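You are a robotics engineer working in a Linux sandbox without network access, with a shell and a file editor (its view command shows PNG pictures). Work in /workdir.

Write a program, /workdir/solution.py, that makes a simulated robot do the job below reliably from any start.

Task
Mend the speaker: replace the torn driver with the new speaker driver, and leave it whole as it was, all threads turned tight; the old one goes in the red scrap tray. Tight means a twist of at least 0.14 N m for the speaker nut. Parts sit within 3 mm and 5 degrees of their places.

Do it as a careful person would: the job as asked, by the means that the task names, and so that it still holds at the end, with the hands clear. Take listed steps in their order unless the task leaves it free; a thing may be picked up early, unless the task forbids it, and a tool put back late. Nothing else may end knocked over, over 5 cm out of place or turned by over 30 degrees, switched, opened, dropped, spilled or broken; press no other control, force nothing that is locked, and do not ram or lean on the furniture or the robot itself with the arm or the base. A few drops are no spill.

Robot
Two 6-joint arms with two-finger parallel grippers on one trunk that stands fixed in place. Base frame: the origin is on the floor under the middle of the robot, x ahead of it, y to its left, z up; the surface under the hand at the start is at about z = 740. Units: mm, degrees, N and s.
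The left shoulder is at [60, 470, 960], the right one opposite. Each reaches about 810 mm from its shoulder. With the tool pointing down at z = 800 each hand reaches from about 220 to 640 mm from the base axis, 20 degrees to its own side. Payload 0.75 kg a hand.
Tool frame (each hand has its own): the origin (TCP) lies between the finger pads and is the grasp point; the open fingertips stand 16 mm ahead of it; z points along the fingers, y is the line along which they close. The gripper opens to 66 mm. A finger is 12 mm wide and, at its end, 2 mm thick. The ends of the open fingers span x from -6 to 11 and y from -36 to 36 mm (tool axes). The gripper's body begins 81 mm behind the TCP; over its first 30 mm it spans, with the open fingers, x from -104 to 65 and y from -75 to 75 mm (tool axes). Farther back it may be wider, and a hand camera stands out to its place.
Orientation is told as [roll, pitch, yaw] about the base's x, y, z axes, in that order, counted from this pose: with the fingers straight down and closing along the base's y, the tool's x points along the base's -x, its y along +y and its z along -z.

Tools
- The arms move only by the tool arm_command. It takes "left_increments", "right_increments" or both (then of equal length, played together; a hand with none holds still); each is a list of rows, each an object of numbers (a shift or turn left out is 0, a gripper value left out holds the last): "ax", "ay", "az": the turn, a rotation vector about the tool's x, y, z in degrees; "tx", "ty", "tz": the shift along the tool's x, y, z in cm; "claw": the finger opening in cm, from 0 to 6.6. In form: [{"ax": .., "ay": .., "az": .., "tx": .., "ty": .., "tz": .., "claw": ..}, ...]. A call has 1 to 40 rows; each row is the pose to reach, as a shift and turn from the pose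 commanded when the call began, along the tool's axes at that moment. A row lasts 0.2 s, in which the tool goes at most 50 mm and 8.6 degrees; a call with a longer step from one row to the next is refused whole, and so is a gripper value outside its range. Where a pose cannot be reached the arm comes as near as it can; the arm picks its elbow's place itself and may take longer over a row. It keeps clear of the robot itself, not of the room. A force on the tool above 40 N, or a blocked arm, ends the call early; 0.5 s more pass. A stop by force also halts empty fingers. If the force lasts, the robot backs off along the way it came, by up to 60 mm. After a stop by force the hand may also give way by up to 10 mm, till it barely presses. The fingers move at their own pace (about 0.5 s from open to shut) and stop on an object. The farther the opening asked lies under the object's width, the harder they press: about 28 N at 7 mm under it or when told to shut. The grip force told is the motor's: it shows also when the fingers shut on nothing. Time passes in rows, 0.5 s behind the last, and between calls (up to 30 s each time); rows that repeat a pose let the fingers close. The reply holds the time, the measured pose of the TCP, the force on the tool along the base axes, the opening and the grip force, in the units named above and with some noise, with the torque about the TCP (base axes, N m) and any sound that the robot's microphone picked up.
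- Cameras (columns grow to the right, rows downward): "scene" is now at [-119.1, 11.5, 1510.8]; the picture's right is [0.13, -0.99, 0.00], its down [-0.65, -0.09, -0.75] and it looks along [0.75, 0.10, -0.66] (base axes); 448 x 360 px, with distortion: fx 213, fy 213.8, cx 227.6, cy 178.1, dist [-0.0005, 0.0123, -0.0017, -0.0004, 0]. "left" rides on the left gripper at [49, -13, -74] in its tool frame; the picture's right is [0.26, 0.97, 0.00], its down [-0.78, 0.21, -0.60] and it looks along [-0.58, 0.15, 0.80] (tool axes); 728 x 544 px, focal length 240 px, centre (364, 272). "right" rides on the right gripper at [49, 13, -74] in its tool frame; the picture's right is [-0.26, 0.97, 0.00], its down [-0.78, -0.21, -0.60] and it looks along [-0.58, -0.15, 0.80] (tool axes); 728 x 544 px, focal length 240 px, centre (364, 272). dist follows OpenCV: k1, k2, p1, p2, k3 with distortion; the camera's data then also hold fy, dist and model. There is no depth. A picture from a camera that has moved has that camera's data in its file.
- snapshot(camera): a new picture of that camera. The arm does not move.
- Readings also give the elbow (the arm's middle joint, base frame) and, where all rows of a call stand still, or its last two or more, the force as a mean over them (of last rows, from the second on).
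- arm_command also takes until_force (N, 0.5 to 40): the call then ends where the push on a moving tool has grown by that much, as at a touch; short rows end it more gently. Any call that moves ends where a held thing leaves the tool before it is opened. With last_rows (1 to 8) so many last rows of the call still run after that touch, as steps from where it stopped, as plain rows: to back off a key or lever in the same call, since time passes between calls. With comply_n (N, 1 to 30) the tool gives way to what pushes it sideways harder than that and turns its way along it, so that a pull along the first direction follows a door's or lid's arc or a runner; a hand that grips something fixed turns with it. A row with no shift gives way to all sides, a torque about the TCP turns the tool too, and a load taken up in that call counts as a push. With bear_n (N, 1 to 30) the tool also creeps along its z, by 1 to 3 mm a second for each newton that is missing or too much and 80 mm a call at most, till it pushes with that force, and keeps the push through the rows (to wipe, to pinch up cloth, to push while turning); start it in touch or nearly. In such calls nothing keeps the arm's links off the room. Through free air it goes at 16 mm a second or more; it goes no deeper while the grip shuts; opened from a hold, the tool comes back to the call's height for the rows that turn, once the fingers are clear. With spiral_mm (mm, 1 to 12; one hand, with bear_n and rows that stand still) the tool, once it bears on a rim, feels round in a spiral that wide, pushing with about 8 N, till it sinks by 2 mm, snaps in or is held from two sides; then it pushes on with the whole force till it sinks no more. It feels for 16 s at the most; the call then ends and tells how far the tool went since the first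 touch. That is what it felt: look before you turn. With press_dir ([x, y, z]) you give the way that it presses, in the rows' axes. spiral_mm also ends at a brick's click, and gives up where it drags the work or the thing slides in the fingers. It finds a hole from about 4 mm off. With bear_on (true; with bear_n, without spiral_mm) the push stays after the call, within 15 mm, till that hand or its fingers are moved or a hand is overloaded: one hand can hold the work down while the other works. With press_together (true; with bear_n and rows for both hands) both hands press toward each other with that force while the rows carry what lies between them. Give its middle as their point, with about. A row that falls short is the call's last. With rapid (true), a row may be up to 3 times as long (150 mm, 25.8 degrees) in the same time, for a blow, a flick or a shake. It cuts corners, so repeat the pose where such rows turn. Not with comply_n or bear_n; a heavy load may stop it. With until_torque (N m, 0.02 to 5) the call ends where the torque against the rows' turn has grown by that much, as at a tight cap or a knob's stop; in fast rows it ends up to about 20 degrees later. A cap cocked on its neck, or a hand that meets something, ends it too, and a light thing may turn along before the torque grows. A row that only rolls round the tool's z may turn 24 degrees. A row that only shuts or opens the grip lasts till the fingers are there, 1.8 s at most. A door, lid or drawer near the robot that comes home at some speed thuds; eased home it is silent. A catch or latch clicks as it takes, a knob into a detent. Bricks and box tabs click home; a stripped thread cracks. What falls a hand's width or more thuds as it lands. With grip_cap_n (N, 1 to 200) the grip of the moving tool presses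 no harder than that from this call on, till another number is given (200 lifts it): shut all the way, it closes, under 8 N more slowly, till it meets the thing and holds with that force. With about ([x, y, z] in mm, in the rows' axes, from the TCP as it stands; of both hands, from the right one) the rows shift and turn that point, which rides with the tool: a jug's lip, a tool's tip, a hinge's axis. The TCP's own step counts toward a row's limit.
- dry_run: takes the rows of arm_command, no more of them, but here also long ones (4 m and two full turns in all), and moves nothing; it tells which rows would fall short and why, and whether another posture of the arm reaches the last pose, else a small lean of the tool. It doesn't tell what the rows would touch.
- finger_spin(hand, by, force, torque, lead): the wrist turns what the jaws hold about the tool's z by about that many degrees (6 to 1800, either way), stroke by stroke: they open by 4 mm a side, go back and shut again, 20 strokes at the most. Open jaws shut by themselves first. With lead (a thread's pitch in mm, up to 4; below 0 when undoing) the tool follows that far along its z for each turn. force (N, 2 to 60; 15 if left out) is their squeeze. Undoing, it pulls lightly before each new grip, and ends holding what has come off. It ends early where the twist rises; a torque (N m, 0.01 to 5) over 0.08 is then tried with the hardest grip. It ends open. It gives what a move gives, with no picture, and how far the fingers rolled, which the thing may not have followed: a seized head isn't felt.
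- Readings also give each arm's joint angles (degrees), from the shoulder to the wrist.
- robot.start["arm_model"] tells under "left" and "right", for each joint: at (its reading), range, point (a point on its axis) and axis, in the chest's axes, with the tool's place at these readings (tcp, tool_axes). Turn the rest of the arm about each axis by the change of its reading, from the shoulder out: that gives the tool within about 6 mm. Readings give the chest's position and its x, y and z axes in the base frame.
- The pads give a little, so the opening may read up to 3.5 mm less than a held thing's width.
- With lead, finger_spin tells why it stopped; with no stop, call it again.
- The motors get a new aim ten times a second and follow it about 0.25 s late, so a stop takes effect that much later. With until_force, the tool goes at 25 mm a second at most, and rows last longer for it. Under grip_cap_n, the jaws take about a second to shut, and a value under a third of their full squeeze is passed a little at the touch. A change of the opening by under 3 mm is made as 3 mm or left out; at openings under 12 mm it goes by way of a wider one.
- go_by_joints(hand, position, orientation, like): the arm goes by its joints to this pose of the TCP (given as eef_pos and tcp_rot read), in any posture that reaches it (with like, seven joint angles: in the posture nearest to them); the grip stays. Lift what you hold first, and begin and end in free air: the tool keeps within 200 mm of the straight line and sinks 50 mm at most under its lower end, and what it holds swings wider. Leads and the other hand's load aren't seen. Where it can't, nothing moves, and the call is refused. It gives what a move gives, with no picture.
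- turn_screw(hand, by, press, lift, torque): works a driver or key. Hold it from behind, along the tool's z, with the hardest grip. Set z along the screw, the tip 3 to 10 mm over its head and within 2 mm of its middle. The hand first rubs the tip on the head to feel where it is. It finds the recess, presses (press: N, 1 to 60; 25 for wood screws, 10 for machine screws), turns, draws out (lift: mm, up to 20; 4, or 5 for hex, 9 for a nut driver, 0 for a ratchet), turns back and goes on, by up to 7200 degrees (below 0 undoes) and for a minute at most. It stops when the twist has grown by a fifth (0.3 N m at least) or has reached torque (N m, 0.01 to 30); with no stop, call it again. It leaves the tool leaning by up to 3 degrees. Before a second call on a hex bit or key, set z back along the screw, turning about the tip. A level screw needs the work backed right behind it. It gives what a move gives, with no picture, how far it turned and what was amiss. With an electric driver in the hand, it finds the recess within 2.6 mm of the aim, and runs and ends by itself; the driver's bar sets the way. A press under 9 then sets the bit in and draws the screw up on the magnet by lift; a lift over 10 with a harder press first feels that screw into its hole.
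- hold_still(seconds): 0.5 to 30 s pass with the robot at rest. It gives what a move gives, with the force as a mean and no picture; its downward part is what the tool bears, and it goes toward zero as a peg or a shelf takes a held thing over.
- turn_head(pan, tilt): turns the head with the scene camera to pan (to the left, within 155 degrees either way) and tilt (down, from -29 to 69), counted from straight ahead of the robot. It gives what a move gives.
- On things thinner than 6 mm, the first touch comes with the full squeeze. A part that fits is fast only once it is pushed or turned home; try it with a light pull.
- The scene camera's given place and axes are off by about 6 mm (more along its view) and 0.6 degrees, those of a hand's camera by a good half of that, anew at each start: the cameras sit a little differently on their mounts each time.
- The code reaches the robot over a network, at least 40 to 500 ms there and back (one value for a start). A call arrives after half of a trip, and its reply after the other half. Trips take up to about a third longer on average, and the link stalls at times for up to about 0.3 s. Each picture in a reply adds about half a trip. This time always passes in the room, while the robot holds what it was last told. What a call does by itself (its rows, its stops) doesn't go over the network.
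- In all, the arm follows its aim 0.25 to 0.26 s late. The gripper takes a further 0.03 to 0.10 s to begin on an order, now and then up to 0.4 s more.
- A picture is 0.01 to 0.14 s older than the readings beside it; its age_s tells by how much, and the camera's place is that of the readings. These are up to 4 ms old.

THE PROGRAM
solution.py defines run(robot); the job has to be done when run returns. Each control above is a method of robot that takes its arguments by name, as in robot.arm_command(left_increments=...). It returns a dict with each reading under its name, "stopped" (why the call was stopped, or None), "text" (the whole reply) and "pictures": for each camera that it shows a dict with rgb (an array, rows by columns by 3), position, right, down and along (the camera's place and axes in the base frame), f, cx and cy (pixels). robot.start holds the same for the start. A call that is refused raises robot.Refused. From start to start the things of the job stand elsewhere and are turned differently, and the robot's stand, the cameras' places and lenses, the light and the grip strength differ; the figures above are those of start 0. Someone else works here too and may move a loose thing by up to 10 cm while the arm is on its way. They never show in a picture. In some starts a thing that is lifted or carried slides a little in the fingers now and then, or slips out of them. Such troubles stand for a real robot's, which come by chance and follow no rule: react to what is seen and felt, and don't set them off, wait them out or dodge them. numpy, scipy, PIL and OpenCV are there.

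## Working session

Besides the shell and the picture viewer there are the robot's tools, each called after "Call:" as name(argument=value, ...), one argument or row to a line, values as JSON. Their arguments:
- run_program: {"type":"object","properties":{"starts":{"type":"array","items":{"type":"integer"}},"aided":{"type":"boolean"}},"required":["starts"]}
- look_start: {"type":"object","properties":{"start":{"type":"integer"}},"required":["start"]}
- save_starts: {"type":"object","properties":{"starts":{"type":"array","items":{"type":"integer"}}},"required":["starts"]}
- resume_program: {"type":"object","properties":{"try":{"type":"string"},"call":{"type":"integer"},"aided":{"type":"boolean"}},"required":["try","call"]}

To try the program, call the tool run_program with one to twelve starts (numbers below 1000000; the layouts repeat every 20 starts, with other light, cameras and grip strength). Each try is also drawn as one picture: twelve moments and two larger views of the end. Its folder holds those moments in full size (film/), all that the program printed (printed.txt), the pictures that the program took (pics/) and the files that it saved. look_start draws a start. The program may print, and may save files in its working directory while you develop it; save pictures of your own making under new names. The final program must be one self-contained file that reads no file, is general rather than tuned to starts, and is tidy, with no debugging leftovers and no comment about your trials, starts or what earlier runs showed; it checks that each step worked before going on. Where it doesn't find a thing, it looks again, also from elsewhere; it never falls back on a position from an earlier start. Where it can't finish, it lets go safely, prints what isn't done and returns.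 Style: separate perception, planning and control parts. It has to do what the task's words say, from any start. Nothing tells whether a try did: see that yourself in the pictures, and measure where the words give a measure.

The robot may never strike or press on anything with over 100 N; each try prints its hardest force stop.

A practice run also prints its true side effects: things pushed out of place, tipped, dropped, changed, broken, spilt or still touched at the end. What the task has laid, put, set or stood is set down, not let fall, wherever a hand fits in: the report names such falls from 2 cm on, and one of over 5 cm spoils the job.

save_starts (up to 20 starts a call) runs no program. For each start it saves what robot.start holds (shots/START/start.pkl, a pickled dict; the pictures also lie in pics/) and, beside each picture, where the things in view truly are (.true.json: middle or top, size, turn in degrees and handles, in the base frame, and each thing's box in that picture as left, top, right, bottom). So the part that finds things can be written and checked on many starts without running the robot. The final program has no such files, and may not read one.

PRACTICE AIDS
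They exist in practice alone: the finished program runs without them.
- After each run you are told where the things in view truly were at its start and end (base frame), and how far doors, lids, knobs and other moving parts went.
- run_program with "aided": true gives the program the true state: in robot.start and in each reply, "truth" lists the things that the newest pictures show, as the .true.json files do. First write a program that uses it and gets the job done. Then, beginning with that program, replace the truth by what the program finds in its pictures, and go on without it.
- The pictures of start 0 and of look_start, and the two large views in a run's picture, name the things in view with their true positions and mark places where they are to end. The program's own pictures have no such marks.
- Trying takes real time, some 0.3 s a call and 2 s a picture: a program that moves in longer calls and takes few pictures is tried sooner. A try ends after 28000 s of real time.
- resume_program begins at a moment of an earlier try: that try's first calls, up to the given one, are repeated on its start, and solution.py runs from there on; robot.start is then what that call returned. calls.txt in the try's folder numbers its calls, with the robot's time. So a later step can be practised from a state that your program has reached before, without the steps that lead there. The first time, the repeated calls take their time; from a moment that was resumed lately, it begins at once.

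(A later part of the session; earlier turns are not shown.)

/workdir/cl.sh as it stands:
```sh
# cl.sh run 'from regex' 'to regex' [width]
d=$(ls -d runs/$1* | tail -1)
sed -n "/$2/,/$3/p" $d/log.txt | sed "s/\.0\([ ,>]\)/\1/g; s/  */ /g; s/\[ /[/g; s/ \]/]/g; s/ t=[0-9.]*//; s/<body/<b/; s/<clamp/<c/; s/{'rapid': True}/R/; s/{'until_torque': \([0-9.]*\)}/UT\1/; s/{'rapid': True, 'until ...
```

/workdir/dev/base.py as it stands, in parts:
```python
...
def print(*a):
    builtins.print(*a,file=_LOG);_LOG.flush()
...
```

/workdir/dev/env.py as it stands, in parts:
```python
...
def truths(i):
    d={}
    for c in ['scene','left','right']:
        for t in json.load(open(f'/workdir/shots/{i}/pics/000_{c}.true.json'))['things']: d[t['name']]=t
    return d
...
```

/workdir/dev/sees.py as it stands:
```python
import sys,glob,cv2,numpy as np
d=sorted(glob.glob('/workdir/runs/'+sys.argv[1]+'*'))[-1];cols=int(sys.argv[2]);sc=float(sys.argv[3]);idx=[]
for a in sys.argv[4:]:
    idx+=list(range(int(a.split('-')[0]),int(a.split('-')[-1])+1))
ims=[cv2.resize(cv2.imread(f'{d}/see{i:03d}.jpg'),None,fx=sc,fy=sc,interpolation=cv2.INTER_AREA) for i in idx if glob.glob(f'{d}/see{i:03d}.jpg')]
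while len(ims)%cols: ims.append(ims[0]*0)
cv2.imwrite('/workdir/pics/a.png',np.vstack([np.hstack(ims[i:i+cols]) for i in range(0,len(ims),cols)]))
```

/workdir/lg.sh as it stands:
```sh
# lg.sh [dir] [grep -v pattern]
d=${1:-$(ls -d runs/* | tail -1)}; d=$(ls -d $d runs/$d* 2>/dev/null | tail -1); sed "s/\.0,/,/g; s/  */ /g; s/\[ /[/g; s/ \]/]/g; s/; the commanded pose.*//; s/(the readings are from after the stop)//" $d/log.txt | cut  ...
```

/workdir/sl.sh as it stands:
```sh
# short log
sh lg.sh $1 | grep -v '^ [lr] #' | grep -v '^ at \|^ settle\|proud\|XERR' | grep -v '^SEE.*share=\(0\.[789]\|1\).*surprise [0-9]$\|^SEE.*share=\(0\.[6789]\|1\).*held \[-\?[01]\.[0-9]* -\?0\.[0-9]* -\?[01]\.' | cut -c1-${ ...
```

View /workdir/runs/031_start27/film.png

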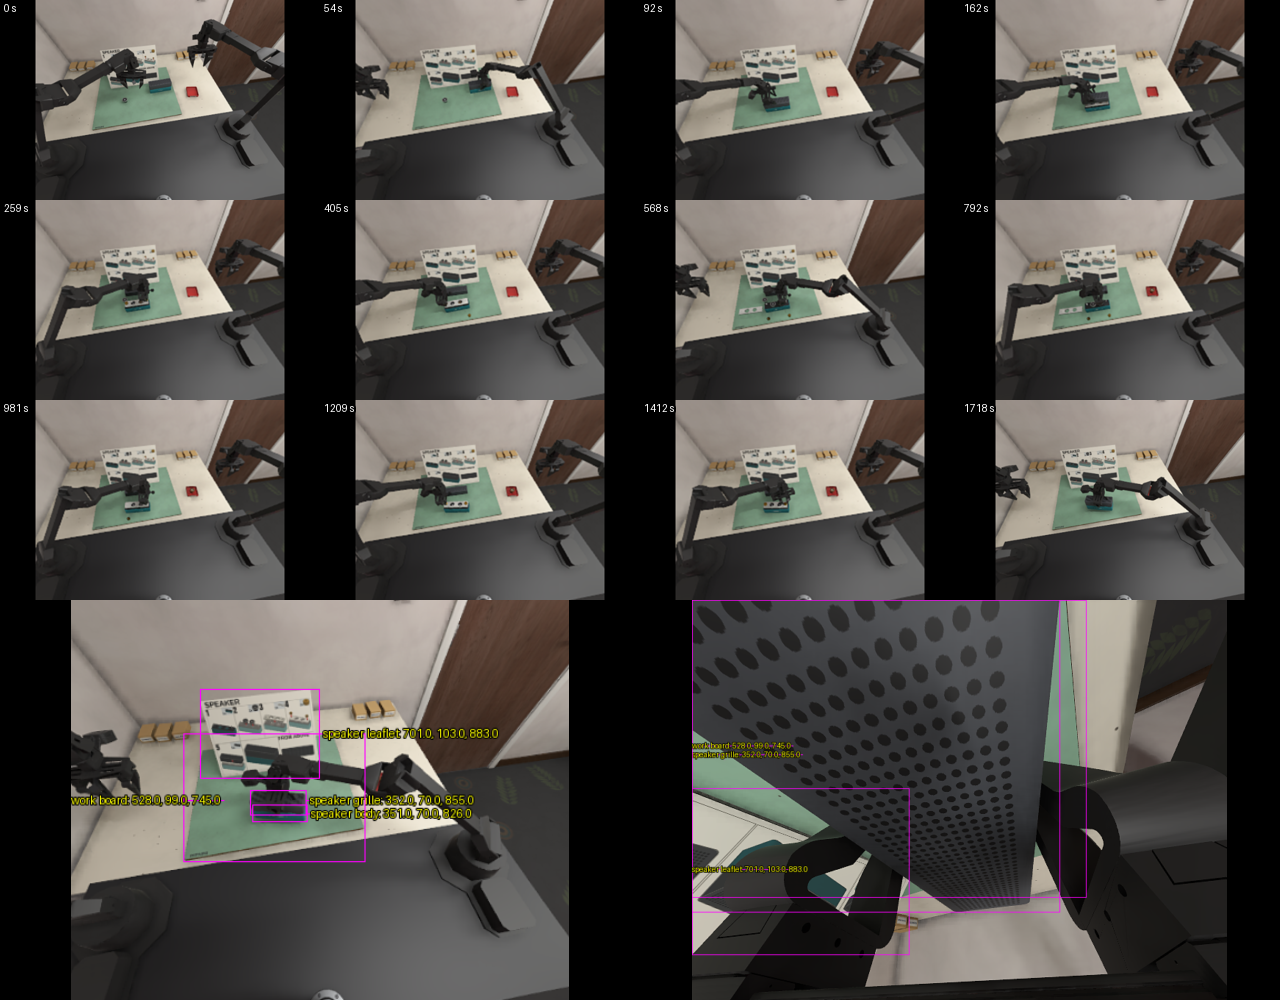

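```bash
cd /workdir; cat > dev/reach.py <<'E'
exec(open('/workdir/dev/env.py').read())
for i in range(20):
    T=truths(i);s=T['speaker body']['centre'];t=T['scrap tray']['centre'];d=T['speaker driver']['centre']
    print(i,s[:2],T['speaker body']['yaw'],'L',round(np.linalg.norm(np.array(s[:2])-[60,470])),'R',round(np.linalg.norm(np.array(s[:2])-[60,-470])),'tray',t[:2],'spare',d[:2])
E
python3 dev/reach.py; python3 dev/plancheck.py | cut -c1-230
```

```text
0 [518.0, 199.0] -121.0 L 532 R 811 tray [558.0, -215.0] spare [446.0, -21.0]
1 [492.0, 384.0] -72.0 L 440 R 957 tray [565.0, -197.0] spare [509.0, 171.0]
2 [437.0, 280.0] -131.0 L 422 R 839 tray [547.0, -194.0] spare [552.0, 124.0]
3 [476.0, 279.0] -107.0 L 458 R 857 tray [390.0, -284.0] spare [308.0, 161.0]
4 [422.0, 101.0] -120.0 L 517 R 676 tray [398.0, -292.0] spare [393.0, -67.0]
5 [462.0, 209.0] -113.0 L 479 R 789 tray [452.0, -304.0] spare [336.0, 98.0]
6 [428.0, 383.0] -137.0 L 378 R 929 tray [444.0, -163.0] spare [392.0, 137.0]
7 [521.0, -102.0] -87.0 L 735 R 590 tray [450.0, -361.0] spare [445.0, 188.0]
8 [456.0, 229.0] -72.0 L 464 R 803 tray [427.0, -215.0] spare [430.0, 22.0]
9 [308.0, -23.0] -100.0 L 552 R 511 tray [404.0, -289.0] spare [451.0, 195.0]
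10 [410.0, 86.0] -110.0 L 520 R 657 tray [475.0, -382.0] spare [394.0, -73.0]
11 [429.0, 184.0] -58.0 L 467 R 751 tray [544.0, -235.0] spare [598.0, 269.0]
12 [326.0, 106.0] -88.0 L 451 R 634 tray [322.0, -188.0] spare [393.0, 342.0]
13 [448.0, 166.0] -133.0 L 493 R 745 tray [436.0, -394.0] spare [498.0, -118.0]
14 [399.0, 286.0] -73.0 L 386 R 829 tray [566.0, -235.0] spare [452.0, 108.0]
15 [412.0, 229.0] -65.0 L 427 R 783 tray [545.0, -238.0] spare [476.0, 20.0]
16 [519.0, 265.0] -69.0 L 503 R 867 tray [532.0, -178.0] spare [402.0, 249.0]
17 [507.0, 185.0] -58.0 L 530 R 793 tray [589.0, -324.0] spare [583.0, 17.0]
18 [402.0, 194.0] -43.0 L 439 R 747 tray [427.0, -270.0] spare [459.0, -58.0]
19 [390.0, 91.0] -59.0 L 503 R 651 tray [530.0, -321.0] spare [522.0, -113.0]
0 w(355,95)|new (446,-21)>(450,40) r25|spk l0|gri >(530,130) |nut >(280,20)X |nut >(300,260) |cla >(410,300) |r15|r33|l0|l0|l0|l0|l0 0.4
1 w(355,95)|spk l0|gri >(460,250)X |nut >(290,-40) |nut >(300,260) |cla >(410,340)X |r15|r33|l0|l0|l0|l0|l0 0.3
2 w(355,95)|new (552,124)>(540,140) l15|spk l0|gri >(460,220) |nut >(460,50) |nut >(310,260) |cla >(370,300) |r15|r33|l0|l0|l0|l0|l0 0.5
3 w(355,95)|new (308,161)>(260,160) l0|spk l0|gri >(470,100) |nut >(250,20) |nut >(270,220) |cla >(410,300) |r15|r33|l0|l0|l0|l0|l0 0.4
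4 w(355,95)|new (393,-67)>(260,-70) r0|spk l0|gri >(460,220) |nut >(250,20) |nut >(250,160) |cla >(370,300) |r15|r33|l0|l0|l0|l0|l0 0.5
5 w(355,95)|new (336,98)>(260,100) l0|spk l0|gri >(470,90) |nut >(250,20) |nut >(250,160) |cla >(410,300) |r15|r33|l0|l0|l0|l0|l0 0.4
6 w(355,95)|new (392,137)>(450,140) l0|spk l0|gri >(450,280) |nut >(250,20) |nut >(250,160) |cla >(360,300) |r15|r33|l0|l0|l0|l0|l0 0.4
7 w(355,95)|spk r20|gri >(520,110) |nut >(280,20)X |nut >(280,160)X |cla >(370,300) |r15|r33|l0|l0|l0|l0|l0 0.5
8 w(355,95)|new (430,22)>(450,40) l0|spk l0|gri >(460,220) |nut >(250,20) |nut >(250,160) |cla >(370,300) |r15|r33|l0|l0|l0|l0|l0 0.6
9 w(355,95)|spk l0|gri >(410,270)X |nut >(250,20) |nut >(250,160) |cla >(410,360)X |r15|r33|l0|l0|l0|l0|l0 0.4
10 w(355,95)|new (394,-73)>(260,-70) r0|spk l0|gri >(450,220) |nut >(250,20) |nut >(250,160) |cla >(310,290)X |r15|r33|l0|l0|l0|l0|l0 0.7
11 w(355,95)|spk l0|gri >(470,90) |nut >(320,-40) |nut >(350,260) |cla >(410,300) |r15|r33|l0|l0|l0|l0|l0 0.3
12 w(355,95)|spk l0|gri >(470,90) |nut >(250,20) |nut >(250,160) |cla >(470,290) |r15|r33|l0|l0|l0|l0|l0 0.3
13 w(355,95)|FAIL new driver|spk l0|gri >(470,90) |nut >(280,20)X |nut >(270,160)X |cla >(410,290)X |r15|r33|new (498,-118)>(320,-50) r0|l0|l0|l0|l0|l0 1.5
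14 w(355,95)|spk l0|gri >(460,250) |nut >(250,20) |nut >(250,160) |cla >(370,300) |r15|r33|l0|l0|l0|l0|l0 0.3
15 w(360,95)|new (476,20)>(460,50) l15|spk l0|gri >(540,140) |nut >(350,-40) |nut >(330,260) |cla >(420,300) |r15|r33|l0|l0|l0|l0|l0 0.6
16 w(355,95)|spk l0|gri >(470,90) |nut >(280,60)X |nut >(280,160)X |cla >(470,290) |r15|r33|l0|l0|l0|l0|l0 0.4
17 w(355,95)|FAIL new driver|spk l0|gri >(470,90) |nut >(310,-40) |nut >(290,230) |cla >(410,300) |r15|r33|new (583,17)>(550,160) l33|l0|l0|l0|l0|l0 0.7
18 w(355,95)|new (459,-58)>(450,40) r25|spk l0|gri >(470,180) |nut >(250,20) |nut >(250,160) |cla >(390,300) |r15|r33|l0|l0|l0|l0|l0 0.7
19 w(355,95)|FAIL new driver|spk l0|gri >(470,90) |nut >(270,20)X |nut >(280,160)X |cla >(410,300) |r15|r33|new (522,-113)>(320,-50) r0|l0|l0|l0|l0|l0 3.0
```

```bash
cd /workdir; sh cl.sh 031_start27 'STEP 13' 'STEP 14' 300 | head -48; sed -n '/STEP 13/,/STEP 14/p' runs/031_start27/log.txt | grep settle | head -30 | tr '\n' ' '
```

```text
==== STEP 13 pressing the grille on call 565 real 2349 cpu 67
 l #566 n=9 p=[500.2 89.6 860.2] q6=135 lag=[0.3 0.4 -0.9 -0.5 -0.3 -0.] F=[-9.1 8.3 -0.6] T=[-0.02 -0.01 -0.05] w=65.9 g=0.1 <b 353 97 789 y-101 t0> <grille 523 96 771 y-90 t0>
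SEE 92 l grille n=73 share=0.99 step [2.9 -2.1 3.1 -0.6 -0.3 0.3] surprise 6
 l #568 n=2 p=[515.4 105.7 806.] q6=132 lag=[0.2 -0.4 0.3 -0.6 0. -0.6] F=[6.9 -5. -1.2] T=[-0.02 0.03 0.03] w=65.9 g=0.1 <b 353 97 789 y-101 t0> <grille 523 96 771 y-90 t0>
SEE 93 l grille n=64 share=1.00 step [-2.2 0.4 -0.8 0.1 0.3 0.] surprise 14
 l #570 n=20 p=[514.2 102.8 817.3] q6=133 lag=[0.2 -0.1 0.2 -0.3 -0.2 -0.4] F=[-2.9 2.5 -0.3] T=[0. -0.08 0.] w=65.9 g=0.1 <b 353 97 789 y-101 t0> <grille 523 96 771 y-90 t0>
 l #571 n=19 p=[512. 103.9 812.7] q6=132 lag=[0.2 0. -0.9 -0.2 0.4 0.] F=[0.1 -0.1 -0.9] T=[0.05 0.02 -0.03] w=65.9 g=0.1 <b 353 97 789 y-101 t0> <grille 523 96 771 y-90 t0>
 l #572 n=19 p=[514.1 102.1 812.8] q6=132 lag=[0.1 -0.2 -0.5 -0. 0.8 -0.] F=[9.1 -6.4 0.3] T=[0.07 0.05 -0.02] w=65.9 g=0 <b 353 97 789 y-101 t0> <grille 523 96 771 y-90 t0>
 l #573 n=19 p=[513. 101.3 817.9] q6=132 lag=[-0. 0.1 -0. -0. -0.1 -0.1] F=[3. -2.3 0.4] T=[-0.02 0.07 0.03] w=65.9 g=0 <b 353 97 789 y-101 t0> <grille 523 96 771 y-90 t0>
 l #574 n=29 p=[521.3 98.3 807.4] q6=132 lag=[0.2 2.7 0.8 -0. -0.9 0.2] F=[-3.3 4.9 19.1] T=[0.27 0.69 -0.27] w=65.9 g=0 <b 353 97 789 y-101 t0> <grille 525 95 771 y-89 t0>
 l #575 n=27 p=[521.1 98.7 807.9] q6=132 lag=[0. 0. 0. 0. 0. 0.] F=[-7. 5.9 2.2] T=[0.03 0.04 -0.01] w=65.9 g=0.1 stopped in row 8 (left hand): the force on the tool passed its limit at 47 N  <b 353 97 789 y-101 t0> <grille 525 94 771 y-89 t0>
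TROUBLE the left hand was stopped 
 l #576 n=2 p=[521.2 98.5 808.1] q6=132 lag=[-0. -0.1 0.2 0. -0.1 -0.] F=[-6.4 5.3 0.7] T=[0.07 0.06 0.] w=65.9 g=0 <b 353 97 789 y-101 t0> <grille 525 94 771 y-89 t0>
 l #577 n=3 p=[520.9 99.4 830.] q6=132 lag=[-0. -1.5 -0.2 0.1 0.5 0.3] F=[1.2 -2.3 -1.8] T=[0. -0.04 -0.03] w=65.9 g=0.1 <b 353 97 789 y-101 t0> <grille 525 94 771 y-89 t0>
 l #578 n=35 p=[513.2 126.2 862.8] q6=-55 lag=[-0.3 -1.2 0.3 0. 0.1 -0.3] F=[6.7 -4.3 -1.3] T=[0.02 -0.05 0.06] w=65.9 g=0 <b 353 97 789 y-101 t0> <grille 525 94 771 y-89 t0>
SEE 94 l grille n=75 share=0.96 step [-0.5 1.8 -0.1 0.5 0.2 0.8] surprise 3
 l #580 n=3 p=[511.5 96.2 814.1] q6=-52 lag=[0. 0.4 -0.2 0. -0.3 0.1] F=[-8.1 6.7 0.4] T=[0. 0.06 -0.08] w=65.9 g=0.1 <b 353 97 789 y-101 t0> <grille 525 94 771 y-89 t0>
SEE 95 l grille n=64 share=1.00 step [-0.1 0.4 0. 0.2 0.3 -0.] surprise 1
 l #582 n=19 p=[514.7 97.1 814.] q6=-52 lag=[0. -0.6 0.7 0. -0.3 0.3] F=[3.5 -3.6 -0.7] T=[0.02 0.08 0.01] w=65.9 g=0 <b 353 97 789 y-101 t0> <grille 525 94 771 y-89 t0>
 l #583 n=19 p=[514.1 96. 819.2] q6=-52 lag=[-0.1 0.3 -0.1 0.1 0.3 -0.1] F=[-3.5 2.6 -0.5] T=[0.01 -0.04 0.06] w=65.9 g=0.1 <b 353 97 789 y-101 t0> <grille 525 94 771 y-89 t0>
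 l #584 n=19 p=[514. 98.5 816.2] q6=-52 lag=[0.1 -0.1 0. -0. -0.2 -0.] F=[-1.3 1. -0.6] T=[-0.01 -0.09 0.03] w=65.9 g=0 <b 353 97 789 y-101 t0> <grille 525 94 771 y-89 t0>
 l #585 n=29 p=[513.1 97.7 774.9] q6=-52 lag=[-0. -0.1 -0. -0.1 -0.1 -0.2] F=[-6.3 4.5 0.4] T=[0. -0.05 -0.01] w=65.9 g=0.1 <b 353 97 789 y-101 t0> <grille 525 94 771 y-89 t0>
 l #586 n=2 p=[513.4 97.4 775.2] q6=-52 lag=[-0. 0. -0. -0. 0.1 -0.] F=[2.7 -1.1 1.8] T=[0.31 0.18 0.03] w=55.1 g=29.2 <b 353 97 789 y-101 t0> <grille 524 94 771 y-89 t0>
SEE 96 l grille n=64 share=0.89 held [-0.9 -0.1 0.1 0.2 -0.1 0.1]
 l #588 n=23 p=[513.2 98.4 784.9] q6=-52 lag=[0. -0.5 -0.3 0.2 0.4 0.] F=[2.5 -1.1 -2.3] T=[-0.01 0.01 -0.03] w=55.1 g=28.3 <b 353 97 789 y-101 t0> <grille 524 95 781 y-89 t0>
 l #589 n=12 p=[449.4 35.8 790.2] q6=-44 lag=[-0.1 0.8 -0.1 0.5 0.6 -0.4] F=[0.2 -1.4 1.6] T=[0.05 0.01 0.03] w=55.1 g=28.6 <b 353 97 789 y-101 t0> <grille 460 33 786 y-90 t1>
SEE 97 l grille n=64 share=0.88 held [0.2 -0. 0.1 0.1 0.1 -0.]
 l #591 n=7 p=[451.3 38.7 775.2] q6=-45 lag=[-0.3 1.2 -0.7 0.5 0.2 -0.2] F=[-7.3 7.4 5.2] T=[0.28 0.14 -0.04] w=55.1 g=29.1 <b 353 97 789 y-101 t0> <grille 462 35 771 y-90 t1>
 l #592 n=3 p=[451.6 38.5 774.9] q6=-45 lag=[-0.2 1.2 0.2 0.1 -0.3 0.] F=[-0.6 2.5 6.6] T=[0.26 0.3 -0.02] w=55.1 g=28.8 <b 353 97 789 y-101 t0> <grille 462 35 771 y-90 t1>
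 l #593 n=2 p=[451.6 39.2 774.2] q6=-45 lag=[0. -0.1 -0. 0.2 -0.1 -0.1] F=[2.7 -2.7 -1.4] T=[0.03 0.04 -0.02] w=65.9 g=0.2 <b 353 97 789 y-101 t0> <grille 462 35 771 y-90 t0>
 l #594 n=6 p=[451.4 41.5 816.3] q6=-44 lag=[-0. -1. -0.4 0.4 0.1 0.1] F=[0.9 -0.9 -3.3] T=[-0.06 -0.02 -0.03] w=65.9 g=0 <b 353 97 789 y-101 t0> <grille 462 35 771 y-90 t0>
 l #595 n=38 p=[440.9 23.8 864.] q6=143 lag=[0. 0.1 0.4 0.3 -0. 0.3] F=[1.1 -2.6 0.7] T=[0.04 0.04 -0.04] w=65.9 g=0 <b 353 97 789 y-101 t0> <grille 462 35 771 y-90 t0>
SEE 98 l grille n=87 share=0.98 step [2.6 -3.5 -0.4 -0.4 -0. -0.5] surprise 3
 l #597 n=3 p=[453.8 41.6 807.8] q6=140 lag=[-0.3 -0.2 0.3 0.4 0.1 -0.6] F=[5. -6.2 -0.2] T=[0.03 0.05 0.04] w=65.9 g=0.1 <b 353 97 789 y-101 t0> <grille 462 35 771 y-90 t0>
SEE 99 l grille n=65 share=0.98 step [-1.2 0.3 -0. 0.1 0.2 -0.] surprise 4
 l #599 n=20 p=[452.3 41. 814.6] q6=140 lag=[-0.1 -0.4 0.4 0.2 -0.6 0.] F=[-4. 4.4 -1.] T=[-0.02 -0.05 0.1] w=65.9 g=0 <b 353 97 789 y-101 t0> <grille 462 35 771 y-90 t0>
 l #600 n=19 p=[453.1 40.7 816.9] q6=140 lag=[-0. 0.2 -0.4 0.1 0.2 -0.1] F=[-6.1 4.6 -1.1] T=[-0.05 -0.01 0.01] w=65.9 g=0.1 <b 353 97 789 y-101 t0> <grille 462 35 771 y-90 t0>
 l #601 n=29 p=[459.9 36.8 807.6] q6=140 lag=[0.3 2.5 1.1 -0.1 -1.6 0.6] F=[-6.7 9. 21.3] T=[0.39 0.95 -0.37] w=65.9 g=0 <b 353 97 789 y-101 t0> <grille 463 35 771 y-90 t0>
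 l #602 n=27 p=[459.9 37.1 808.1] q6=139 lag=[0. 0. 0. 0. 0. 0.] F=[3.4 -3.5 5.2] T=[0.13 0.24 -0.06] w=65.9 g=0 stopped in row 8 (left hand): the force on the tool passed its limit at 41 N  <b 353 97 789 y-101 t0> <grille 463 35 771 y-90 t0>
TROUBLE the left hand was stopped 
 l #603 n=2 p=[459.9 37. 808.1] q6=139 lag=[-0. -0. 0. 0. -0. -0.] F=[3.3 -3.4 3.9] T=[0.1 0.23 -0.09] w=65.9 g=0.1 <b 353 97 789 y-101 t0> <grille 463 35 771 y-90 t0>
 l #604 n=3 p=[457.5 39.6 830.6] q6=140 lag=[0. -0.7 -1.7 -0. 1. 0.3] F=[0.6 -0.3 -3.2] T=[-0.07 -0.07 -0.06] w=65.9 g=0 <b 353 97 789 y-101 t0> <grille 463 35 771 y-90 t0>
 l #605 n=3 p=[439.6 22.6 867.7] q6=142 lag=[0.1 1.3 -1.1 -0.1 0.9 0.4] F=[-7.2 9.7 0.1] T=[-0.04 0.02 -0.04] w=65.9 g=0 <b 353 97 789 y-101 t0> <grille 463 35 771 y-90 t0>
SEE 100 l grille n=92 share=0.99 step [0.7 -0.2 0.4 -0.3 0. 0.] surprise 1
 l #607 n=3 p=[459. 38.3 825.9] q6=140 lag=[-0. 0.7 2.1 0. -0.9 -0.] F=[0.4 -1. 0.8] T=[0.03 0.02 0.07] w=65.9 g=0 <b 353 97 789 y-101 t0> <grille 463 35 771 y-90 t0>
SEE 101 l grille n=69 share=0.97 step [-0.5 -0.2 -0.2 -0.1 0.3 -0.] surprise 1
 l #609 n=20 p=[451.9 42. 812.3] q6=140 lag=[0. -0.1 -0.7 -0.2 0.2 0.] F=[5.4 -5.6 -1.2] T=[0.01 0.01 0.07] w=65.9 g=0 <b 353 97 789 y-101 t0> <grille 463 35 771 y-90 t0>
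 l #610 n=19 p=[455.4 39.4 819.9] q6=140 lag=[-0. 0.1 0.4 0.2 -0. -0.1] F=[2.5 -1.5 -0.7] T=[-0.03 0.02 -0.01] w=65.9 g=0 <b 353 97 789 y-101 t0> <grille 463 35 771 y-90 t0>
    settle [-0.8 -1.2 -0.3  0.1 -0.3 -0.7]     settle [ 1.3 -2.3  4.3 -0.1 -0.5 -0.2]     settle [-0.8 -0.4  4.2  0.1  0.1 -0.1]     settle [ 0.4  0.3 -0.9  0.   0.  -0.1]     settle [ -7.9   3.4 -31.4   1.6   2.   -0.1]     settle [-0.6  0.3  3.  -0.1 -0.1  0.3]     settle [-0.1  1.3 -2.2  0.1  0.4  0.1]     settle [ 0.1 -1.1  0.8 -0.1 -0.2 -0.1]     settle [ 0.9 -0.3  1.7 -0.1 -0.3 -0.2]     settle [ 1.1 -0.8  2.4 -0.6 -0.2  0.2]     settle [ 0.3 -0.5  0.1 -0.1  0.1 -0. ]     settle [ -6.5   3.4 -31.6   1.5   1.3   0.3]     settle [ 2.  -1.6  4.7 -0.3 -0.5 -0. ]     settle [-1.5  1.  -2.9  0.2  0.4 -0. ]     settle [ 0.8 -0.3  0.6 -0.1 -0.   0.2]     settle [-0.7  0.3 -2.6  0.1  0.1 -0.2]     settle [-0.8  0.8  0.4  0.2  0.2  0.1]     settle [ 3.6 -4.3  2.3 -0.5 -0.4 -0.1]     settle [ 0.4 -1.1  0.4 -0.1 -0.  -0.1] 
```

```bash
cd /workdir; grep -n '#15[4-9] \|#16[0-2] \|XERR' runs/031_start20/log.txt | tail -14 | cut -c1-300; sh sl.sh 031_start37 | head -90
```

```text
211:   XERR [-0.1 -1.1 -0.2]
217:   XERR [-3.4  0.3 -1.3]
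219:   XERR [-0.4 -0.1 -0.3]
221:  l #154 t=394.4 n=16 p=[347.3 166.  838.5] q6=134 lag=[-0.2 -0.   0.1 -0.2 -0.6  0.6] F=[-1.  -0.8  3.1] T=[ 0.11  0.13 -0.1 ] w=21.0 g=28.9 {'rapid': True}  <body 354.0 94.0 789.0 y-88.0 t0> <nut 351.0 164.0 827.0 y-91.0 t0>
223:  l #155 t=395.3 n=2 p=[347.9 165.4 838.5] q6=134 lag=[ 0.1 -0.3  0.4 -0.2 -0.4  0.2] F=[ 0.6 -1.   0.2] T=[-0.04  0.05  0.  ] w=45.8 g=0.0   <body 354.0 94.0 789.0 y-88.0 t0> <nut 351.0 164.0 827.0 y-91.0 t0>
224:  l #156 t=399.3 n=17 p=[343.1 162.8 837. ] q6=-134 lag=[ 0.1 -0.5  0.3 -0.1  0.  -0. ] F=[ 2.4 -3.  -2.6] T=[ 0.   -0.07  0.05] w=45.8 g=0.1 {'rapid': True}  <body 354.0 94.0 789.0 y-88.0 t0> <nut 351.0 164.0 827.0 y-91.0 t0>
225:   XERR [ 1.  -0.4 -1.9]
226:  l #157 t=400.6 n=2 p=[343.2 163.6 837.1] q6=-134 lag=[ 0.2 -0.5  0.2  0.  -0.1 -0. ] F=[ 3.7 -3.8  0.7] T=[0.17 0.1  0.12] w=21.0 g=29.3   <body 354.0 94.0 789.0 y-88.0 t0> <nut 351.0 164.0 827.0 y-91.0 t0>
227:  l #158 t=404.4 n=16 p=[349.1 169.8 837.4] q6=135 lag=[ 0.4 -0.4  0.3 -0.1 -0.8  0.8] F=[ 0.   0.3 -0.8] T=[-0.09  0.09 -0.07] w=21.0 g=29.5 {'rapid': True}  <body 356.0 97.0 789.0 y-87.0 t0> <nut 353.0 166.0 827.0 y178.0 t0>
229:  l #159 t=405.4 n=2 p=[349.7 168.8 836.9] q6=135 lag=[ 0.  -0.6  0.4 -0.2 -0.1  0. ] F=[ 2.9 -4.  -2.2] T=[0.1  0.02 0.07] w=45.8 g=0.0   <body 356.0 97.0 789.0 y-87.0 t0> <nut 353.0 166.0 827.0 y178.0 t0>
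230:  l #160 t=409.4 n=17 p=[345.1 166.3 838. ] q6=-134 lag=[-0.1 -0.7  0.4  0.1 -0.1  0. ] F=[ 1.5 -2.8 -3.1] T=[-0.02 -0.1   0.03] w=45.8 g=0.0 {'rapid': True}  <body 286.0 92.0 778.0 y-90.0 t90> <nut 248.0 162.0 778.0 y90.0 t90>
231:   XERR [ 0.9 -0.7 -1.4]
232:  l #161 t=410.7 n=2 p=[345.2 166.4 838.2] q6=-134 lag=[-0.1 -0.7  0.5  0.2 -0.2 -0. ] F=[ 2.6 -2.3 -3.1] T=[-0.08 -0.04  0.03] w=0.0 g=21.4   <body 286.0 92.0 778.0 y-90.0 t90> <nut 248.0 162.0 778.0 y90.0 t90>
233:  l #162 t=411.7 n=2 p=[345.1 166.8 838.8] q6=-134 lag=[ 0.   0.   0.1 -0.  -0.2  0. ] F=[-2.9  1.7  0.5] T=[ 0.   -0.07 -0.02] w=38.1 g=0.1   <body 286.0 92.0 778.0 y-90.0 t90> <nut 248.0 162.0 778.0 y90.0 t90>
==== STEP 0 finding the speaker and the new driver call 0 real 0 cpu 1
SPOT speaker [(array([515., 203.]), 122, 136, 0.79), (array([541., 268.]), 9, 136, 0.36), (array([567., 232.]), 20, 88, 0.62), (array([517., 200.]), 123, 136, 0.75), (array([513., 205.]), 12
SPOT new driver [(array([737., 334.]), 90, 66, 0.35), (array([659., 99.]), 90, 65, 0.34), (array([679., 198.]), 90, 65, 0.28), (array([745., -69.]), 90, 65, 0.29), (array([543., -339.]), 90,
SPOT scrap tray [(array([603., -318.]), 3, 98, 0.97), (array([601., -317.]), 94, 98, 1.0), (array([609., -270.]), -13, 98, 0.29)]
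SPOT new driver [(array([662., 101.]), 90, 65, 0.37), (array([686., 207.]), 90, 65, 0.28), (array([446., 256.]), 90, 34, 0.59), (array([545., 301.]), 90, 56, 0.59), (array([627., -338.]), 90
SEE 2 l new driver n=26 share=0.23 step [7.9 -85. -4.1 -2.1 -1.1 -1.7] surprise 11
SPOT new driver [(array([553., 308.]), 90, 65, 0.48), (array([758., -63.]), 90, 65, 0.31), (array([709., 53.]), 90, 65, 0.28), (array([450., 265.]), 90, 43, 0.58), (array([670., 104.]), 90, 
SEE 3 l new driver n=15 share=0.60 step [1.5 -13.9 0.9 0.3 0.2 -0.5] surprise 1
SPOT new driver [(array([623., -338.]), 90, 65, 0.32), (array([600., 30.]), 90, 66, 0.65), (array([541., -340.]), 90, 66, 0.29), (array([548., 295.]), 90, 55, 0.56), (array([742., 329.]), 90
==== STEP 1 bringing the speaker within reach of both hands call 20 real 55 cpu 15
SEE 6 l speaker n=64 share=0.91 step [-1.7 -1.6 -0.6 0.1 -1. -0.1] surprise 15
==== STEP 2 taking the grille off call 41 real 131 cpu 18
==== STEP 3 taking the first nut off call 77 real 286 cpu 21
PULL 6.7 [-1.7 3.1 -0.3]
==== STEP 4 taking the second nut off call 136 real 550 cpu 25
PULL 4.5 [-2.2 1.6 -0.9]
==== STEP 5 taking the clamp plate off call 193 real 797 cpu 29
==== STEP 6 finding the torn driver call 208 real 838 cpu 30
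WELLS {-27.0: 0.9047619047619048, 27.0: 0.0}
==== STEP 7 putting the torn driver in the scrap tray call 210 real 841 cpu 31
==== STEP 8 fitting the new driver call 234 real 899 cpu 35
STAGE 16.0 (0, 0) [-2.2 1.7 13.3 0.5 0.4 -0.1] [2.8 -4.4 3.4] true [0.1 3.5 16.] yaw 7.0 tilt 1 body [353, 86, 789.0] -89.0 0
STAGE 16.0 (2, 0) [-2. 3.1 13.2 0.5 0.4 -0.] [1.4 -3.2 4.8] true [2.1 3.4 16.] yaw 7.0 tilt 1 body [353, 86, 789.0] -89.0 0
STAGE 16.0 (-2, 0) [-2. -0.9 13.3 0.5 0.4 -0.] [-1.8 1.7 1.8] true [-1.9 3.5 16.] yaw 7.0 tilt 1 body [353, 86, 789.0] -89.0 0
STAGE 16.0 (0, 2) [-4.5 1.3 13.4 0.6 0.4 0.1] [-0.8 0.8 2.2] true [0.1 5.5 16.] yaw 7.0 tilt 1 body [353, 86, 789.0] -89.0 0
STAGE 16.0 (0, -2) [-0. 2.6 8.2 0.7 0.6 0.1] [2.8 -3.1 -1.] true [0. 0.5 11.] yaw 7.0 tilt 1 body [352, 87, 789.0] -89.0 0
STAGE 6 (0, 0) [-0.8 2.8 -1.2 0.8 0.4 0.1] [1.1 -2.1 -0.7] true [0. -0. 1.] yaw 7.0 tilt 1 body [351, 87, 789.0] -90.0 0
SEE 50 l new driver n=48 share=1.00 part [-0.6 0.4 -0.8 0.5 2.5 -0.]
==== STEP 9 fitting the clamp plate call 282 real 1091 cpu 43
SEE 52 l clamp plate n=181 share=0.82 step [-54.8 -1.4 -0.3 0.2 0.4 -3.1] surprise 7104
TROUBLE the clamp plate has been moved 
STAGE 18.0 (0, 0) [0.2 1. 12.3 0.5 0.2 -0.] [1.8 -3.9 -1.8] true [1. 1. 13.5] yaw -90.0 tilt 1 body [351, 87, 789.0] -90.0 0
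STAGE 6 (0, 0) [-0.2 1.3 1.7 0.6 0.2 -0.] [0.8 -1.4 -1.1] true [1. 1. 2.5] yaw -90.0 tilt 1 body [351, 87, 789.0] -90.0 0
SEE 61 l clamp plate n=133 share=1.00 part [0. -0.1 -0.4 -0.8 -0. -0.]
==== STEP 10 screwing the first nut on call 312 real 1186 cpu 53
STAGE 4.0 (0, 0) [-1.5 0.2 3.6 0.1 0.2 -0.2] [-0.8 -0.3 4.3] true [0. 4. 9.] yaw -46.0 tilt 0 body [351, 87, 789.0] -90.0 0
STAGE 4.0 (2, 0) [1.1 1. 2.3 -0.1 -0.1 -0.] [0.5 -1.4 1.5] true [1. 1. 8.] yaw -46.0 tilt 1 body [351, 87, 789.0] -90.0 0
STAGE 4.0 (-2, 0) [-1.7 -0.4 3.4 0.4 0.4 -0.2] [-2.6 3.7 2.6] true [0. 4. 9.] yaw -46.0 tilt 0 body [351, 87, 789.0] -90.0 0
STAGE 4.0 (0, 2) [-2.8 -0.3 3.4 0. 0.1 -0.] [1.3 -2.9 3.3] true [0. 5. 9.] yaw -46.0 tilt 0 body [351, 87, 789.0] -90.0 0
STAGE 4.0 (0, -2) [1.2 0.6 -1. 0.4 0.3 -0.] [2.5 -3.9 1.9] true [0. -0. 5.] yaw -46.0 tilt 0 body [350, 87, 789.0] -90.0 0
PULL 0.6 [-1.2 1. -5.2]
==== STEP 11 screwing the second nut on and tight call 371 real 1562 cpu 57
STAGE 4.0 (0, 0) [-2.3 1.5 -0.6 0.5 0.6 -0.] [1.1 -1.5 -0.8] true [0.1 -0.6 5.] yaw 41.0 tilt 0 body [340, 86, 789.0] -92.0 0
PULL 1.5 [1.6 -2.2 -3.7]
WRING 0.07 [0.04 0.04 0.01 0.05 0.1 0.09 0.11 0.1 0.16 0.13 0.17 0.13 0.09 0.06 0.01 0.06 0.19] 0.153
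WRING 0.07 [0.19 0.2 0.14 0.1 -0.01 0.07 0.1 0.05 0.03 0.12 0.26 0.06] 0.177
==== STEP 12 screwing the first nut tight call 462 real 2164 cpu 63
WRING 0.07 [0.07 0.04 0.03 0.07 0.06 0.08 0.07 0.04 0.08 0.17 0.09 0.11 0.1 0.13 0.19 0.18 0.24] 0.201
==== STEP 13 pressing the grille on call 496 real 2316 cpu 64
SEE 84 l speaker n=30 share=0.43 step [0.8 -1.2 0.2 -0.3 -0.2 0.] surprise 3
SEE 85 l speaker n=26 share=0.15 step [-69.3 48. -0.1 0. 0. -13.] surprise 8
SEE 86 l speaker n=0 share=0.00 step [0. 0. 0. 0. 0. 0.] surprise 0
SEE 87 l speaker n=29 share=0.24 step [-51.7 1.6 -0.1 0. 0.1 22.9] surprise 4
SPOT speaker [(array([341., 114.]), 88, 172, 0.85), (array([339., 60.]), 88, 172, 0.61), (array([345., 167.]), 85, 198, 0.55), (array([634., 240.]), 7, 200, 0.27), (array([606., 55.]), 99, 1
SEE 88 l speaker n=0 share=0.00 step [0. 0. 0. 0. 0. 0.] surprise 0
SPOT speaker [(array([347., 118.]), 88, 198, 0.82), (array([347., 118.]), 88, 198, 0.84), (array([345., 63.]), 88, 172, 0.62), (array([658., 315.]), 18, 176, 0.34), (array([345., 63.]), 88, 
TROUBLE the speaker was not where it had been 
SEE 93 l speaker n=35 share=0.49 step [1.6 -2.3 1.4 -1. -0.3 0.3] surprise 12
SEE 94 l speaker n=27 share=0.15 step [-66.7 50.1 -0.2 0.1 0.1 -14.2] surprise 8
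SEE 95 l speaker n=0 share=0.00 step [0. 0. 0. 0. 0. 0.] surprise 0
SEE 96 l speaker n=30 share=0.27 step [-46.1 7.2 0.4 -0.1 -0.1 27.3] surprise 4
SPOT speaker [(array([341., 114.]), 88, 172, 0.85), (array([339., 60.]), 88, 172, 0.63), (array([345., 166.]), 85, 198, 0.57), (array([651., 311.]), 17, 176, 0.38), (array([605., 61.]), 98, 
SEE 97 l speaker n=0 share=0.00 step [0. 0. 0. 0. 0. 0.] surprise 0
SPOT speaker [(array([347., 118.]), 88, 198, 0.84), (array([347., 118.]), 88, 198, 0.85), (array([345., 64.]), 88, 172, 0.63), (array([658., 315.]), 18, 176, 0.34), (array([692., -67.]), -2,
TROUBLE the speaker was not where it had been 
SEE 102 l speaker n=40 share=0.57 step [1.9 -3.1 1.7 -1.7 -0.2 0.6] surprise 25
STAGE 33.0 (0, 0) [-1.8 3.8 26.1 1.1 0.8 0.1] [-0.2 0.4 -1.2] true [4.8 3.3 26.] yaw -92.0 tilt 1 body [338, 100, 789.0] -93.0 0
STAGE 24.0 (0, 0) [-1.1 3.6 17.2 1.1 0.7 -0.2] [0.6 -0.5 -2.4] true [4.8 3.3 16.] yaw -93.0 tilt 1 body [338, 100, 789.0] -93.0 0
STAGE 15.0 (0, 0) [-1. 4.6 8. 1.1 0.7 -0.1] [0.6 0.6 -2.1] true [4.8 3.3 7.] yaw -93.0 tilt 1 body [338, 100, 789.0] -93.0 0
SEE 104 l grille n=64 share=1.00 part [0. 0.1 0.4 0.1 -0.4 -0.]
==== STEP 14 putting the speaker back call 571 real 2602 cpu 118
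SEE 108 l speaker n=61 share=0.43 held [0. -0. -0. -0. 0. 0.]
==== STEP 15 drawing the hands back call 589 real 2664 cpu 120
A nut is turned tight with 0.18 N m.
A nut is turned tight with 0.20 N m.
The speaker is mended and the torn driver lies in the scrap tray.
```

```bash
cd /workdir; for r in 37 27; do grep -n -B3 -A9 'clamp plate n=.*step \[ *-\?5[0-9]' runs/031_start$r/log.txt | cut -c1-260 | sed 's/lag=.*w=/w=/'; echo; done; python3 dev/sees.py 031_start37 3 0.6 52-53 83-84 93-93 102-102
```

```text
404-SEE 51 l clamp plate n=185 share=1.00 step [-3.4  0.8 -1.7  0.2  0.2 -0.4] surprise 4
405-    at [398.1 289.7 750. ] 89.7 off [-0.3 -0.   0.2 -0.1  2.8 -6.8] err [-10.9   2.7] 0.7
406-  l #285 t=799.3 n=3 p=[400.2 291.8 785.4] q6=123 w=62.0 g=0.0   <body 351.0 87.0 789.0 y-90.0 t0> <clamp 366.0 286.0 754.0 y-93.0 t0>
407:SEE 52 l clamp plate n=181 share=0.82 step [-54.8  -1.4  -0.3   0.2   0.4  -3.1] surprise 7104
408-    at [343.8 288.  750. ] 86.6 off [-0.3 -0.1  0.2 -0.1  2.7 -6.8] err [-11.2   2. ] 0.6
409-TROUBLE the clamp plate has been moved 
410-  l #287 t=803.5 n=2 p=[399.5 291.9 785.1] q6=123 w=66.0 g=0.0   <body 351.0 87.0 789.0 y-90.0 t0> <clamp 355.0 286.0 754.0 y-94.0 t0>
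411-  l #288 t=805.0 n=3 p=[398.1 292.6 814.7] q6=123 w=66.0 g=0.0   <body 351.0 87.0 789.0 y-90.0 t0> <clamp 355.0 286.0 754.0 y-94.0 t0>
412-  l #289 t=807.5 n=8 p=[342.7 262.2 833.2] q6=129 w=66.0 g=0.1   <body 351.0 87.0 789.0 y-90.0 t0> <clamp 355.0 286.0 754.0 y-94.0 t0>
413-SEE 53 l clamp plate n=211 share=1.00 step [ 0.1  0.  -0.7  0.2  0.1  0.2] surprise 1
414-    at [344.5 287.6 750. ] 86.8 off [-0.3 -0.1  0.1 -0.   2.7 -6.8] err [-10.5   1.6] 0.8
415-  l #291 t=809.8 n=3 p=[346.  290.6 783.4] q6=125 w=62.0 g=0.0   <body 351.0 87.0 789.0 y-90.0 t0> <clamp 355.0 286.0 754.0 y-94.0 t0>
416-SEE 54 l clamp plate n=192 share=1.00 step [ 0.1  0.1  0.2  0.1 -0.   0. ] surprise 0

464-SEE 61 l clamp plate n=183 share=1.00 step [-1.1  1.3 -2.7 -0.   0.4 -0.7] surprise 8
465-    at [362.3 297.2 750. ] 89.3 off [ 1.2 -0.   0.5 -3.8  3.3 -3. ] err [-14.7   4.2] 0.3
466-  l #316 t=803.6 n=3 p=[362.8 297.7 784.6] q6=120 w=62.2 g=0.0   <body 368.0 91.0 789.0 y-89.0 t0> <clamp 417.0 291.0 754.0 y-93.0 t0>
467:SEE 62 l clamp plate n=112 share=0.77 step [55.6 -2.4 -2.   0.2  0.2 -2.8] surprise 7523
468-    at [418.2 294.5 750. ] 86.6 off [ 1.2 -0.3  0.7 -3.8  3.1 -2.9] err [-15.8   4.5] 0.6
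469-TROUBLE the clamp plate has been moved 
470-  l #318 t=807.5 n=2 p=[362.4 298.2 784.9] q6=120 w=65.9 g=0.1   <body 368.0 91.0 789.0 y-89.0 t0> <clamp 434.0 290.0 754.0 y-94.0 t0>
471-  l #319 t=808.6 n=3 p=[362.3 298.9 815.9] q6=120 w=65.9 g=0.1   <body 368.0 91.0 789.0 y-89.0 t0> <clamp 434.0 290.0 754.0 y-94.0 t0>
472-  l #320 t=810.9 n=8 p=[419.  265.9 834.2] q6=118 w=65.9 g=0.1   <body 368.0 91.0 789.0 y-89.0 t0> <clamp 434.0 290.0 754.0 y-94.0 t0>
473-SEE 63 l clamp plate n=200 share=1.00 step [ 1.5 -1.5 -0.3 -0.2  0.  -0.3] surprise 3
474-    at [420.2 293.2 750. ] 86.2 off [ 1.2 -0.2  0.5 -3.9  3.3 -3.1] err [-13.8   3.2] 0.2
475-  l #322 t=812.5 n=3 p=[423.1 293.  784.3] q6=114 w=62.2 g=0.1   <body 368.0 91.0 789.0 y-89.0 t0> <clamp 434.0 290.0 754.0 y-94.0 t0>
476-SEE 64 l clamp plate n=196 share=1.00 step [ 0.5 -0.2  0.2 -0.2  0.2 -0. ] surprise 1
```

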